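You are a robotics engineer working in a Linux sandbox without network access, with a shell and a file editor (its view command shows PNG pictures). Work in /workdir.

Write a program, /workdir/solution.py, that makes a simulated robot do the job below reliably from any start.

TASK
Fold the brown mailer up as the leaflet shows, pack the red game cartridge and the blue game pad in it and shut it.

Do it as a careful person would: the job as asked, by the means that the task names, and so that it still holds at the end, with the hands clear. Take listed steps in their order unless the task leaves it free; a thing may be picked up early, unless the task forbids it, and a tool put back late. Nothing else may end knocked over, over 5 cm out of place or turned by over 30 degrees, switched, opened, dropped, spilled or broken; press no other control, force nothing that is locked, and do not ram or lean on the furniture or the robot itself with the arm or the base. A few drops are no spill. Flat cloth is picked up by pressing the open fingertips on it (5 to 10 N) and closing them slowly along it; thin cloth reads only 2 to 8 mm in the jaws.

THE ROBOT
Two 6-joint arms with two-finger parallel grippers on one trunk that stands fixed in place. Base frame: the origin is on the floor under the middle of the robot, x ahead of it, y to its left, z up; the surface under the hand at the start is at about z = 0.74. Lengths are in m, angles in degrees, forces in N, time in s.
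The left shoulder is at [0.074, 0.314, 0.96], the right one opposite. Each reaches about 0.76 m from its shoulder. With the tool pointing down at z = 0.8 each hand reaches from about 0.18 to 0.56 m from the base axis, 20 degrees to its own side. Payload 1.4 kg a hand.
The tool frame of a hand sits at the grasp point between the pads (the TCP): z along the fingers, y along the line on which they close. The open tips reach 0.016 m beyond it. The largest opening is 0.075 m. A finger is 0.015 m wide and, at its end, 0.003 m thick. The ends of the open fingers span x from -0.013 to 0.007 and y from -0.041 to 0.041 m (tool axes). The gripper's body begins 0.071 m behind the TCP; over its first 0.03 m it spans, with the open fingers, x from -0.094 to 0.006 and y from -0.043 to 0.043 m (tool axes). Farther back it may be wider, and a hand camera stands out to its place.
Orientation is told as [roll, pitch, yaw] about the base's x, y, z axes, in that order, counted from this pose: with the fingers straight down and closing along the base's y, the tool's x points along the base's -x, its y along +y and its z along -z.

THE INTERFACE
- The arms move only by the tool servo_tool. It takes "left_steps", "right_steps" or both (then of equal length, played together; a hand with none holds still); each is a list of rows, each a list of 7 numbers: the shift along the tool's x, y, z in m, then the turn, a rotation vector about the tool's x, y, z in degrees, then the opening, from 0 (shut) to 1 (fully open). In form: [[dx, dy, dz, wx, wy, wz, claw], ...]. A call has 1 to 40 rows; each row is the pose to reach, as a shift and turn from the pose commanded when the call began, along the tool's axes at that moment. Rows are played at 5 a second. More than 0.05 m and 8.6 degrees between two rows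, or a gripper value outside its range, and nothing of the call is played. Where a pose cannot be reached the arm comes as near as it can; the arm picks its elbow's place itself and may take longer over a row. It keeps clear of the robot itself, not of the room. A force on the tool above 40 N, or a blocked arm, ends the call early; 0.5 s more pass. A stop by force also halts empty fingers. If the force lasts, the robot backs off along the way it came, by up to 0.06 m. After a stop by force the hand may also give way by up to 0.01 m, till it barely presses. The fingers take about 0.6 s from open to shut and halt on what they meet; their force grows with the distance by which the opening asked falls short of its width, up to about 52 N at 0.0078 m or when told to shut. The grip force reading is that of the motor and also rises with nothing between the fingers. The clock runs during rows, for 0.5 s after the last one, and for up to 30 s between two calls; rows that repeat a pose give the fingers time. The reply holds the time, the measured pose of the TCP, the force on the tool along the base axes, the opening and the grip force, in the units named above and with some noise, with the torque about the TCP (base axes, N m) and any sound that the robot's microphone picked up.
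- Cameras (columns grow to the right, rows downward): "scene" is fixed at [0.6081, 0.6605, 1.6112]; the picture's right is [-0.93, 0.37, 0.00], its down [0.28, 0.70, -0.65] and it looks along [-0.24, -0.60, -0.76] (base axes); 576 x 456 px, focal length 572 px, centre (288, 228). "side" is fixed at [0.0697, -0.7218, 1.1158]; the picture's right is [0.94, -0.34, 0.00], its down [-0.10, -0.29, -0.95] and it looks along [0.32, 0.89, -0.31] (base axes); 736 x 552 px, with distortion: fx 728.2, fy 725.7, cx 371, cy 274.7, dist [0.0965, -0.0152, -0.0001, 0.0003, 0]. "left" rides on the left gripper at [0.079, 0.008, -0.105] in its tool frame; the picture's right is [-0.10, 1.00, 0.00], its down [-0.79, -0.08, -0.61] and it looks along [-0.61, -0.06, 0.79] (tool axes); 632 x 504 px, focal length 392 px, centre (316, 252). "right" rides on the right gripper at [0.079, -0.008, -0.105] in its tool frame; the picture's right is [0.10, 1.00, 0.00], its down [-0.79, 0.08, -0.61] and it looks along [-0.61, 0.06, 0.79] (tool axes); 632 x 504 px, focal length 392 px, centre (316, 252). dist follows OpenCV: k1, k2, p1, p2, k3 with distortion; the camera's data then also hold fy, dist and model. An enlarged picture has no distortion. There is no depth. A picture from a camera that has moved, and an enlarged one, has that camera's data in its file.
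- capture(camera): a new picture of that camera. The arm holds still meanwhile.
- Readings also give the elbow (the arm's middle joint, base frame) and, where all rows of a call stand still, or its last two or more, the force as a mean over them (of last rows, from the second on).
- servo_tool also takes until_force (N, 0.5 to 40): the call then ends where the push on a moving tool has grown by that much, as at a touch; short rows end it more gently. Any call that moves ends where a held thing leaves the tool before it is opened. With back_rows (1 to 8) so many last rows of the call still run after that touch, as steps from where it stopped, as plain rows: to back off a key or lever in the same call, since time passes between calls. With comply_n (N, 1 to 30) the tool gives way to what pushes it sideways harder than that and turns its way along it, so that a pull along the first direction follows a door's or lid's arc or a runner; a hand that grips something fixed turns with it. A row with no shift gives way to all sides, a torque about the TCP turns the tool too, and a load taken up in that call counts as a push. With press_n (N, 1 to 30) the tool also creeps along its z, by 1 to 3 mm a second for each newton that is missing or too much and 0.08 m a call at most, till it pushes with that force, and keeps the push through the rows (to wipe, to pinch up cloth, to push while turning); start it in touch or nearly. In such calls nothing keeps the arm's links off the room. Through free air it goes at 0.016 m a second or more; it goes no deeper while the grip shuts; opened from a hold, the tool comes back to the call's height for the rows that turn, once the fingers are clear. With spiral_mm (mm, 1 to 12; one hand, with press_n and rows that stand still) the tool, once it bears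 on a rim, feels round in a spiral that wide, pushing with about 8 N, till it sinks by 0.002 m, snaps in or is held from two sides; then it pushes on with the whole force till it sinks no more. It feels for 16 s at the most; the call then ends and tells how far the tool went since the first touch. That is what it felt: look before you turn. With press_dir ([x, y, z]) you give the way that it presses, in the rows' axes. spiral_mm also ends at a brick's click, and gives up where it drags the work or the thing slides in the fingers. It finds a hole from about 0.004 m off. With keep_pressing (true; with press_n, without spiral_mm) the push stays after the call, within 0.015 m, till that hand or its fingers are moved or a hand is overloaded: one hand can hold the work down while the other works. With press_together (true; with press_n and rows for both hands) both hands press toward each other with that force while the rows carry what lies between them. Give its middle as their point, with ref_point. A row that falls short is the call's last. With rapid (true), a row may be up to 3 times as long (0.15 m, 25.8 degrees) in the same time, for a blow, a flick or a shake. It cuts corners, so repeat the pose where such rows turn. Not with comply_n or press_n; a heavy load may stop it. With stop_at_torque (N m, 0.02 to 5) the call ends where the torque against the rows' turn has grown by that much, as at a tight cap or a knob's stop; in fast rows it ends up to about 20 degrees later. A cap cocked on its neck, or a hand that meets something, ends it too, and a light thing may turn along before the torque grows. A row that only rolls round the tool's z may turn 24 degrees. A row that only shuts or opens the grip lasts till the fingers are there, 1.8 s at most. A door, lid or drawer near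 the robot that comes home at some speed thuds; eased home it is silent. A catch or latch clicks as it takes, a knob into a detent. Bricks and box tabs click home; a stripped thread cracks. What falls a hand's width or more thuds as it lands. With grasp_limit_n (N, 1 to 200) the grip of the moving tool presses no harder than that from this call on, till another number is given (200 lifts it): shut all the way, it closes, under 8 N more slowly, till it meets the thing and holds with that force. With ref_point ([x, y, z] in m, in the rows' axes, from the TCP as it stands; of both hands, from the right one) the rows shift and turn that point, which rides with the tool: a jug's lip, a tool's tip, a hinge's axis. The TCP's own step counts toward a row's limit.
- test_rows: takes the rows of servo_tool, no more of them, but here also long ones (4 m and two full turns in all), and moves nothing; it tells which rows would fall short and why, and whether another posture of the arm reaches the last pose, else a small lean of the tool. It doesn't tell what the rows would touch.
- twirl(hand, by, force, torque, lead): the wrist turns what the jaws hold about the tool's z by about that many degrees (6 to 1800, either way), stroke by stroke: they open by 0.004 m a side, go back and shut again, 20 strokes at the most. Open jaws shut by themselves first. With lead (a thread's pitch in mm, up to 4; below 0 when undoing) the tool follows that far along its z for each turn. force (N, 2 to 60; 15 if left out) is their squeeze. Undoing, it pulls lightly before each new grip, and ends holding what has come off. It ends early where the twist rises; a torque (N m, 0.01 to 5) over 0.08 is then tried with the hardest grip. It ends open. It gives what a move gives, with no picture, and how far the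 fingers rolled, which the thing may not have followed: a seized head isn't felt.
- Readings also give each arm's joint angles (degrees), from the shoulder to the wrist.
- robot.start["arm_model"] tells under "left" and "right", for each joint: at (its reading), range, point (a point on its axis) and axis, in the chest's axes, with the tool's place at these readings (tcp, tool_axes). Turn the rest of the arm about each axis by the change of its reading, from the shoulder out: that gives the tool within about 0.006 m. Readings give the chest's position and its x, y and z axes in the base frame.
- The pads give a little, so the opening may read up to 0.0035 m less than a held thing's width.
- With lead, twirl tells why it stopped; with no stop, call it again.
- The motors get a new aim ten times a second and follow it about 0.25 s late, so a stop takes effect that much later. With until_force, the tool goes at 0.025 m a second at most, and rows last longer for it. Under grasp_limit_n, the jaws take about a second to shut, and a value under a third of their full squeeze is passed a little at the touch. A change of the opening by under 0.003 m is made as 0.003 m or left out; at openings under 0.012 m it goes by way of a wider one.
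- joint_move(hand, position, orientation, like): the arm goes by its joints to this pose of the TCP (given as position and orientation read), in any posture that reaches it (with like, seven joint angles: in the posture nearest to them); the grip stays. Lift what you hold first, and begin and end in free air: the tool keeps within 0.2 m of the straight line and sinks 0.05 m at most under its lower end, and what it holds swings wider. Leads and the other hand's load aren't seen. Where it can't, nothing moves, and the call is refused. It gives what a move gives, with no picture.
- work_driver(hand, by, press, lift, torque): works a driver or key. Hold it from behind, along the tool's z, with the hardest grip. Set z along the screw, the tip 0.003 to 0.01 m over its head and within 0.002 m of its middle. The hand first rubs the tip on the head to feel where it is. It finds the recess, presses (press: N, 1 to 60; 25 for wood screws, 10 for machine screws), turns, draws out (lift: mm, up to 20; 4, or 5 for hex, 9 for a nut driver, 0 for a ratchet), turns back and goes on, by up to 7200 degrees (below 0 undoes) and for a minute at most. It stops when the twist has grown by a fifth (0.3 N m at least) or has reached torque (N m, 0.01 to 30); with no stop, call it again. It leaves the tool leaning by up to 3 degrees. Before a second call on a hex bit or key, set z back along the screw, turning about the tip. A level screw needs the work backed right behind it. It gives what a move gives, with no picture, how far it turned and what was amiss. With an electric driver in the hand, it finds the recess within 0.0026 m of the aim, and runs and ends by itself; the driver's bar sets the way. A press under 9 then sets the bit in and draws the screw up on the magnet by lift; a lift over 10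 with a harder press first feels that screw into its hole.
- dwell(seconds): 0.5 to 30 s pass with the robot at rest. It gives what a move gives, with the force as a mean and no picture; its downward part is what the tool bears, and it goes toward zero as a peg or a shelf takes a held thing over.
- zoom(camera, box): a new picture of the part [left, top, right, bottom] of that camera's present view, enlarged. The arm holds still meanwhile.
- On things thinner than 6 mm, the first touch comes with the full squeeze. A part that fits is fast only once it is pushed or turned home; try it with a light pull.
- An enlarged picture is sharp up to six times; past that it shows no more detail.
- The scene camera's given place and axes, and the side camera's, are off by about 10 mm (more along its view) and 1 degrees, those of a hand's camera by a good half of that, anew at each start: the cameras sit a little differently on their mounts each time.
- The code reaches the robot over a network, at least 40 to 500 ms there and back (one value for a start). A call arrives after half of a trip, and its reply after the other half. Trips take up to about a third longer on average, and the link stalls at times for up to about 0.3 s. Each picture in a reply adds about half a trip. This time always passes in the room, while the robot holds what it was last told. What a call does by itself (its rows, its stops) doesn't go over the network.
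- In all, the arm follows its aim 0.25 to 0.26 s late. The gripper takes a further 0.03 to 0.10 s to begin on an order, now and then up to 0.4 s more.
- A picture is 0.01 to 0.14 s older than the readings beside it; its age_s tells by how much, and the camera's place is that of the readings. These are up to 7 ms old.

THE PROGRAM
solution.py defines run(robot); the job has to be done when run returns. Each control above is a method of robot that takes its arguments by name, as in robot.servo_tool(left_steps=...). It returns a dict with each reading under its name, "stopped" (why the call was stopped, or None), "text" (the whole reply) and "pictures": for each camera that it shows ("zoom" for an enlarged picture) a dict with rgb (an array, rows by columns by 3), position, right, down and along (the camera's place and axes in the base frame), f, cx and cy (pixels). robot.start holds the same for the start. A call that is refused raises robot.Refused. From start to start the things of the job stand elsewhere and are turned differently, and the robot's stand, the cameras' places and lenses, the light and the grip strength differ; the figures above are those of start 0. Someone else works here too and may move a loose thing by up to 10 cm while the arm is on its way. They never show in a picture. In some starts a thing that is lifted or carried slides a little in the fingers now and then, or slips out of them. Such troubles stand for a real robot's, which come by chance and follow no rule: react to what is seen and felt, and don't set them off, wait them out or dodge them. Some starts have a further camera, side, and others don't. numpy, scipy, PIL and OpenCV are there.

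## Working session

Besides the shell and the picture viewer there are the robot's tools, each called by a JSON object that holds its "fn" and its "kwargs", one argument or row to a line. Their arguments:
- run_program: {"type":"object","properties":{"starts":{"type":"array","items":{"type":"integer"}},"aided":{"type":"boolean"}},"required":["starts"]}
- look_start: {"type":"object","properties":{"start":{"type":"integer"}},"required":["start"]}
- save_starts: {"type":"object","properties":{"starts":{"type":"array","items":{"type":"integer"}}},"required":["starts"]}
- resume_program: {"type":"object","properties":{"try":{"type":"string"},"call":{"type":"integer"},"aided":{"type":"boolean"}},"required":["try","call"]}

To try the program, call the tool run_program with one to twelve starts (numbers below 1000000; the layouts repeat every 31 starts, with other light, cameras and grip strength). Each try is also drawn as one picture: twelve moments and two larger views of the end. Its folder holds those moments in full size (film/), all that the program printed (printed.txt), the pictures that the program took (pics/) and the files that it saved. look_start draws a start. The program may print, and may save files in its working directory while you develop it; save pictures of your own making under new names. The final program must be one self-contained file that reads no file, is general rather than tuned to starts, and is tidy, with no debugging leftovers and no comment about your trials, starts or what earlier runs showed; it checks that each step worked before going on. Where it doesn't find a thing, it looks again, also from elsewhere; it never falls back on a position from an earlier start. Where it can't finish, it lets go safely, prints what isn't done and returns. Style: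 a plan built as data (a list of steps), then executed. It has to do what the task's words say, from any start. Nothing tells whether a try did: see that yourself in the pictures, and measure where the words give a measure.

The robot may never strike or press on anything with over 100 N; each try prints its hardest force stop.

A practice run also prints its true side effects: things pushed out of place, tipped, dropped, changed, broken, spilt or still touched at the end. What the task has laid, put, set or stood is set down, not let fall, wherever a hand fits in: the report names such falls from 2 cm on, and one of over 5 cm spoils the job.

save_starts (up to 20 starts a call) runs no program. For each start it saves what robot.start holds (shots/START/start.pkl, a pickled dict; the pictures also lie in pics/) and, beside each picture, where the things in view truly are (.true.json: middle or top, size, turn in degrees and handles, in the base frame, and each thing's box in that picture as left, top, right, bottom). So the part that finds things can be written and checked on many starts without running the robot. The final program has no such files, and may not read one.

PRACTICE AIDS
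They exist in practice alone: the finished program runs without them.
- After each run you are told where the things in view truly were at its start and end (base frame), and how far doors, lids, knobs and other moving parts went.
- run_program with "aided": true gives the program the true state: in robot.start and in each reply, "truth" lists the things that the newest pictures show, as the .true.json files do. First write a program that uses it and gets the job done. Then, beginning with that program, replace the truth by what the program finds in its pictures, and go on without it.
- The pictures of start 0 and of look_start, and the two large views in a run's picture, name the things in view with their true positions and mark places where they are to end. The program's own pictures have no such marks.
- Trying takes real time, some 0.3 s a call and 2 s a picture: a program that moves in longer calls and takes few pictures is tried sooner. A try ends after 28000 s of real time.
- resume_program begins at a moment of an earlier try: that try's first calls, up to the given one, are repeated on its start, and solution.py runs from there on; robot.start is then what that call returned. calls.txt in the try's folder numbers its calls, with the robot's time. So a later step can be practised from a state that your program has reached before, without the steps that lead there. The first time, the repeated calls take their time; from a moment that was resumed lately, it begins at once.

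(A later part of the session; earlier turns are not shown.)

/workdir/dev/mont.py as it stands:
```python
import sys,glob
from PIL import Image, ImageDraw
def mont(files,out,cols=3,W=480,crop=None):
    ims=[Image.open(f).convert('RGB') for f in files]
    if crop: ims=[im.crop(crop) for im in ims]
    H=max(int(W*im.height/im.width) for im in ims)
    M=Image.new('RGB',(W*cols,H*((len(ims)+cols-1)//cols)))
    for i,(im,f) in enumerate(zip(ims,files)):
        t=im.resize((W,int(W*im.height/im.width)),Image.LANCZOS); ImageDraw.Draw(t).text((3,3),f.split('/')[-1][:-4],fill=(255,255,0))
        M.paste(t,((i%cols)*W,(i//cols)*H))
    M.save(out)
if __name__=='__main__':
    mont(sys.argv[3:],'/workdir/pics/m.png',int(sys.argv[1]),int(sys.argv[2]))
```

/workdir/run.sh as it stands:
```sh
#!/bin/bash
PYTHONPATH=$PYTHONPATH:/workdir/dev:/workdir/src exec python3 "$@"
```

```bash
cd /workdir && cmp solution.py dev/solution_087.py && echo same && F=""; for n in 207 208 209 210 211 212 213 214 215 216 217 218; do F="$F $(ls runs/089_start$n/pics/*.png | sort | tail -1)"; done; echo $F; ./run.sh dev/mont.py 4 420 $F; ls runs/089_start207 runs/089_start207/film
```

```text
same
runs/089_start207/pics/548_left.png runs/089_start208/pics/557_left.png runs/089_start209/pics/561_left.png runs/089_start210/pics/569_left.png runs/089_start211/pics/555_left.png runs/089_start212/pics/537_left.png runs/089_start213/pics/546_left.png runs/089_start214/pics/588_left.png runs/089_start215/pics/575_left.png runs/089_start216/pics/563_left.png runs/089_start217/pics/583_left.png runs/089_start218/pics/745_left.png
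runs/089_start207:
calls.txt
film
film.png
pics
printed.txt
solution.py

runs/089_start207/film:
00_0s.png
01_40s.png
02_74s.png
03_124s.png
04_181s.png
05_256s.png
06_353s.png
07_493s.png
08_642s.png
09_795s.png
10_932s.png
11_1035s.png
```

View /workdir/pics/m.png

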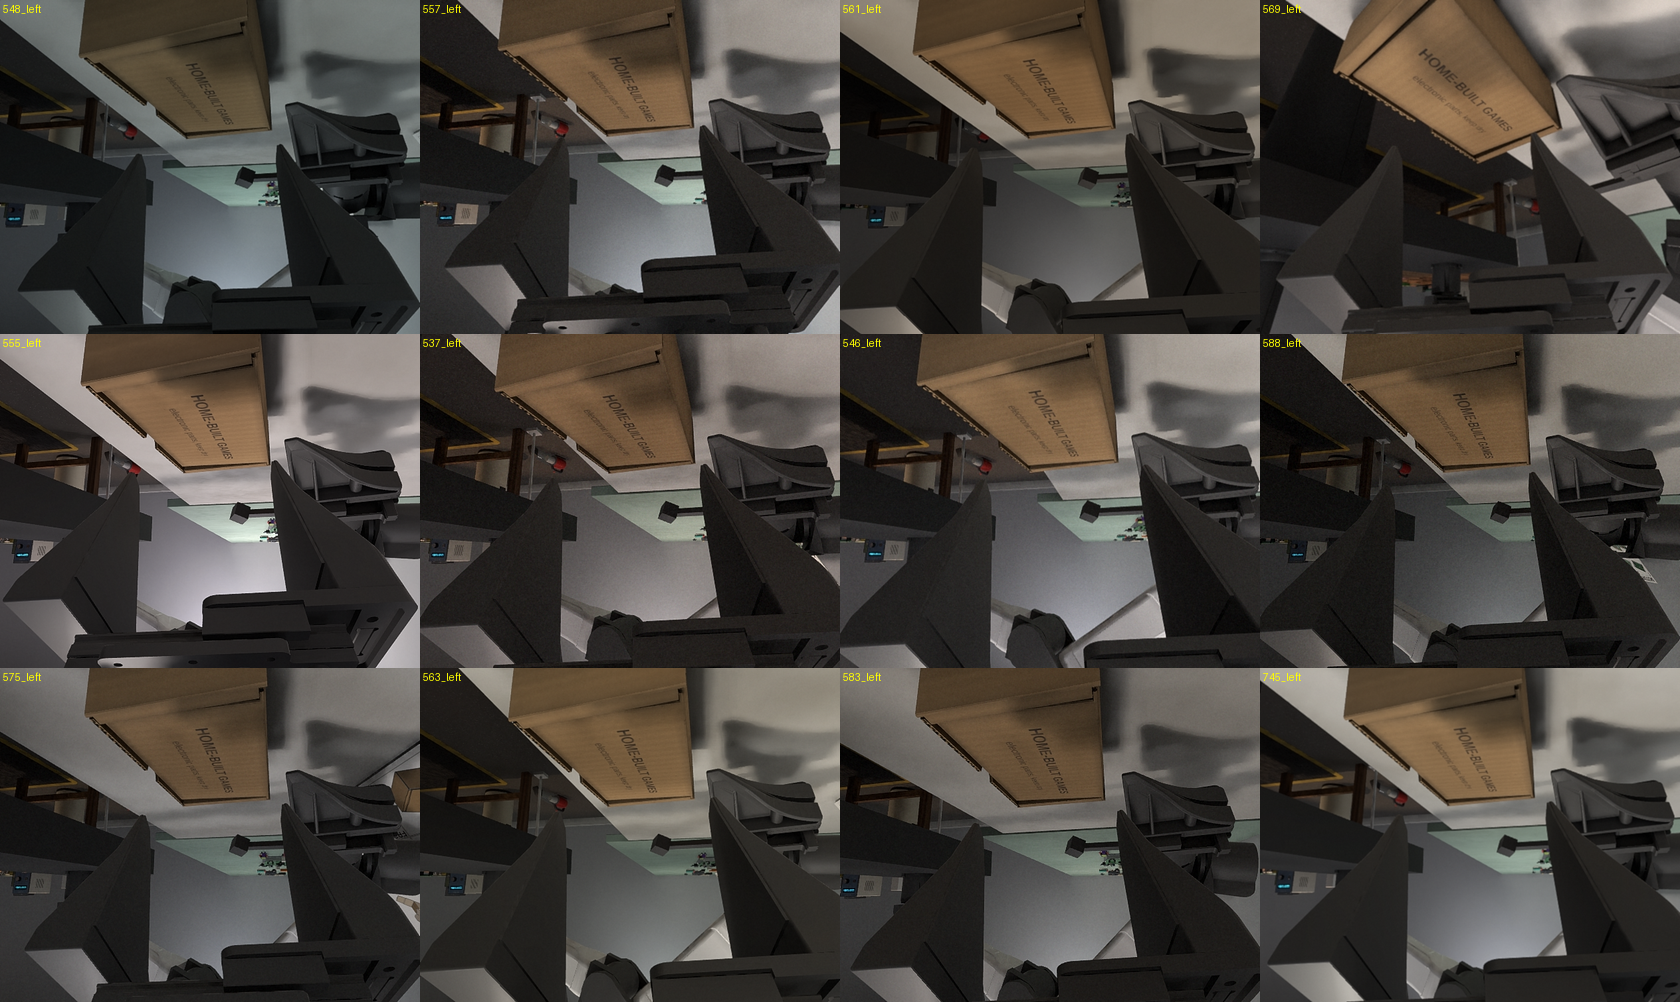

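```bash
cd /workdir && for n in 207 208 209 210 211 212 213 214 215 216 217 218; do echo "== $n"; tail -4 runs/089_start$n/printed.txt; done; head -60 solution.py
```

```text
== 207
lay the blank across: the right hand cannot reach [ 546. -213.  828.]
The mailer is folded, packed and shut.
== 208
The mailer is folded, packed and shut.
== 209
The mailer is folded, packed and shut.
== 210
pack the pad: the blue game pad is not in the fingers
The mailer is folded, packed and shut.
== 211
The mailer is folded, packed and shut.
== 212
The mailer is folded, packed and shut.
== 213
lay the blank across: the left hand cannot reach [490.  81. 793.]
The mailer is folded, packed and shut.
== 214
pack the cartridge: the red game cartridge is not in the fingers
The mailer is folded, packed and shut.
== 215
clear the pad away: the blue game pad is not in the fingers
clear the pad away: the blue game pad is not in the fingers
The mailer is folded, packed and shut.
== 216
The mailer is folded, packed and shut.
== 217
pack the pad: the blue game pad is not in the fingers
The mailer is folded, packed and shut.
== 218
pack the cartridge: the red game cartridge is not in the fingers
The mailer is folded, packed and shut.
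import re
from collections import namedtuple
from itertools import permutations, product
from operator import methodcaller as call

import cv2
import numpy as np
from scipy.optimize import least_squares
from scipy.sparse.csgraph import dijkstra
from scipy.spatial.transform import Rotation

# ---------------------------------------------------------------- geometry (mm, degrees)

TABLE = 740.0
HANDS = ("left", "right")
OTHER = {"left": "right", "right": "left"}
SIDE = {"left": 1, "right": -1}


def shift(x=0.0, y=0.0, z=0.0):
    m = np.eye(4)
    m[:3, 3] = x, y, z
    return m


def spin(axis, angle):
    """Turn about the x, y or z axis (0, 1, 2)."""
    m = np.eye(4)
    i, j = (axis + 1) % 3, (axis + 2) % 3
    m[i, i] = m[j, j] = cos(angle)
    m[j, i] = sin(angle)
    m[i, j] = -m[j, i]
    return m


def sin(angle):
    return np.sin(np.radians(angle))


def cos(angle):
    return np.cos(np.radians(angle))


def atan2(y, x):
    return np.degrees(np.arctan2(y, x))


def wrap(angle):
    return (angle + 180) % 360 - 180


def motion(v):
    """Pose from a shift and a rotation vector."""
    m = shift(*v[:3])
    m[:3, :3] = cv2.Rodrigues(np.radians(np.asarray(v[3:6], float)))[0]
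    return m


def twist(m):
    """Shift and rotation vector of a pose."""
```

View /workdir/runs/089_start218/film.png

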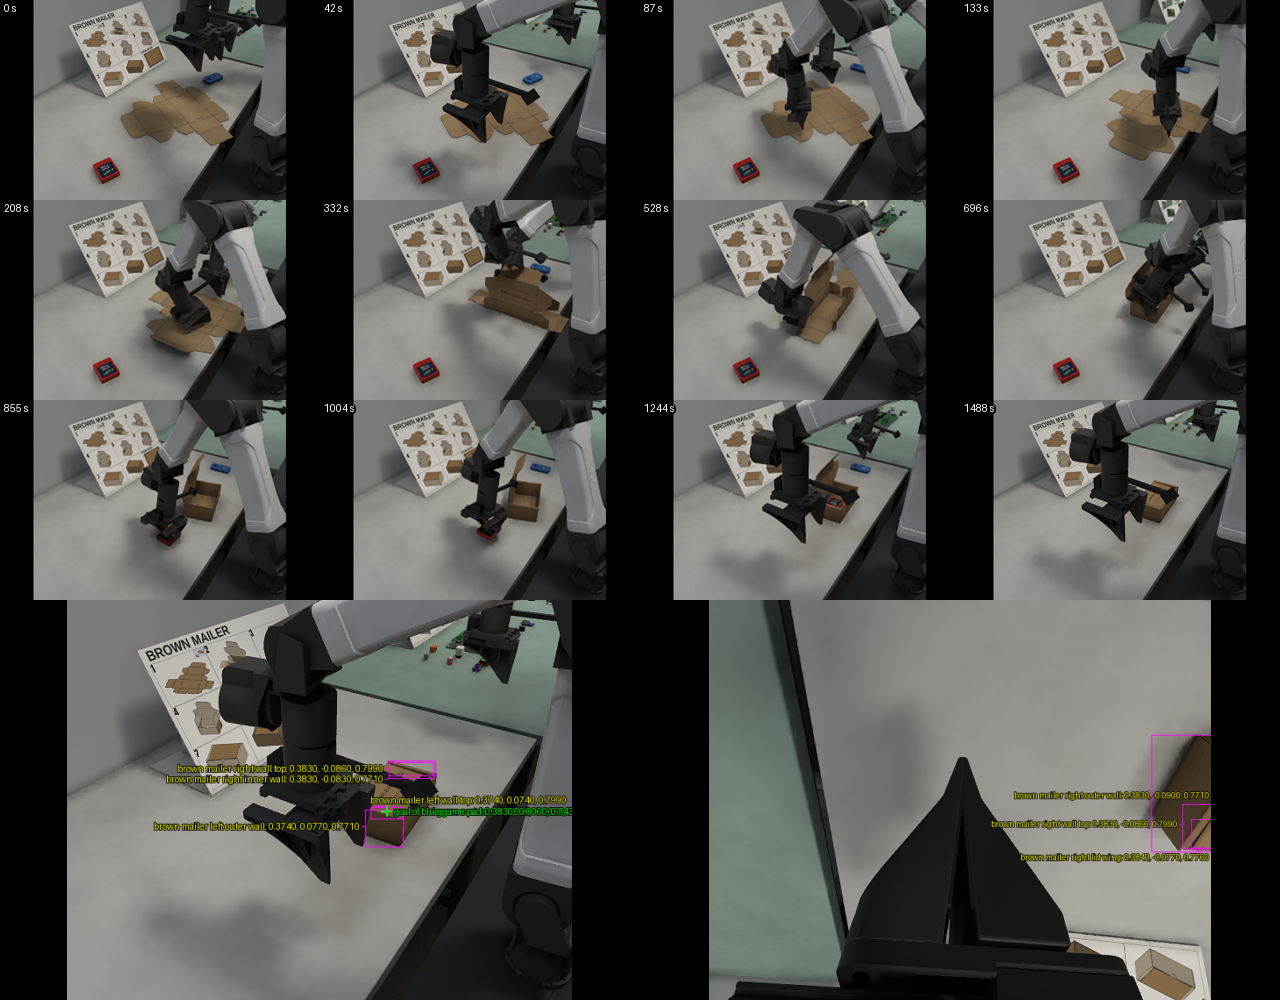

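View /workdir/runs/089_start210/film.png

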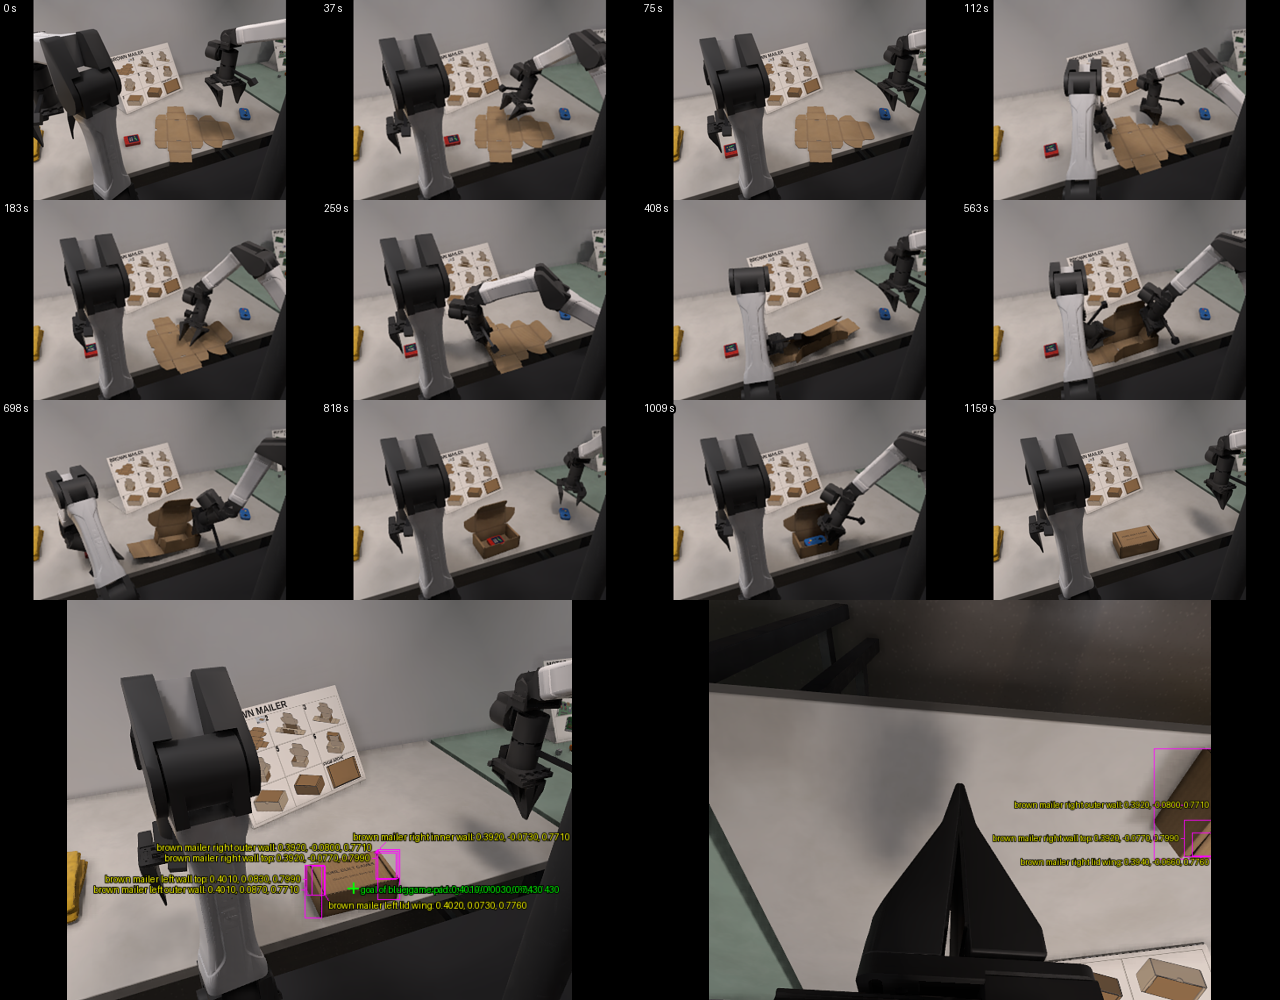

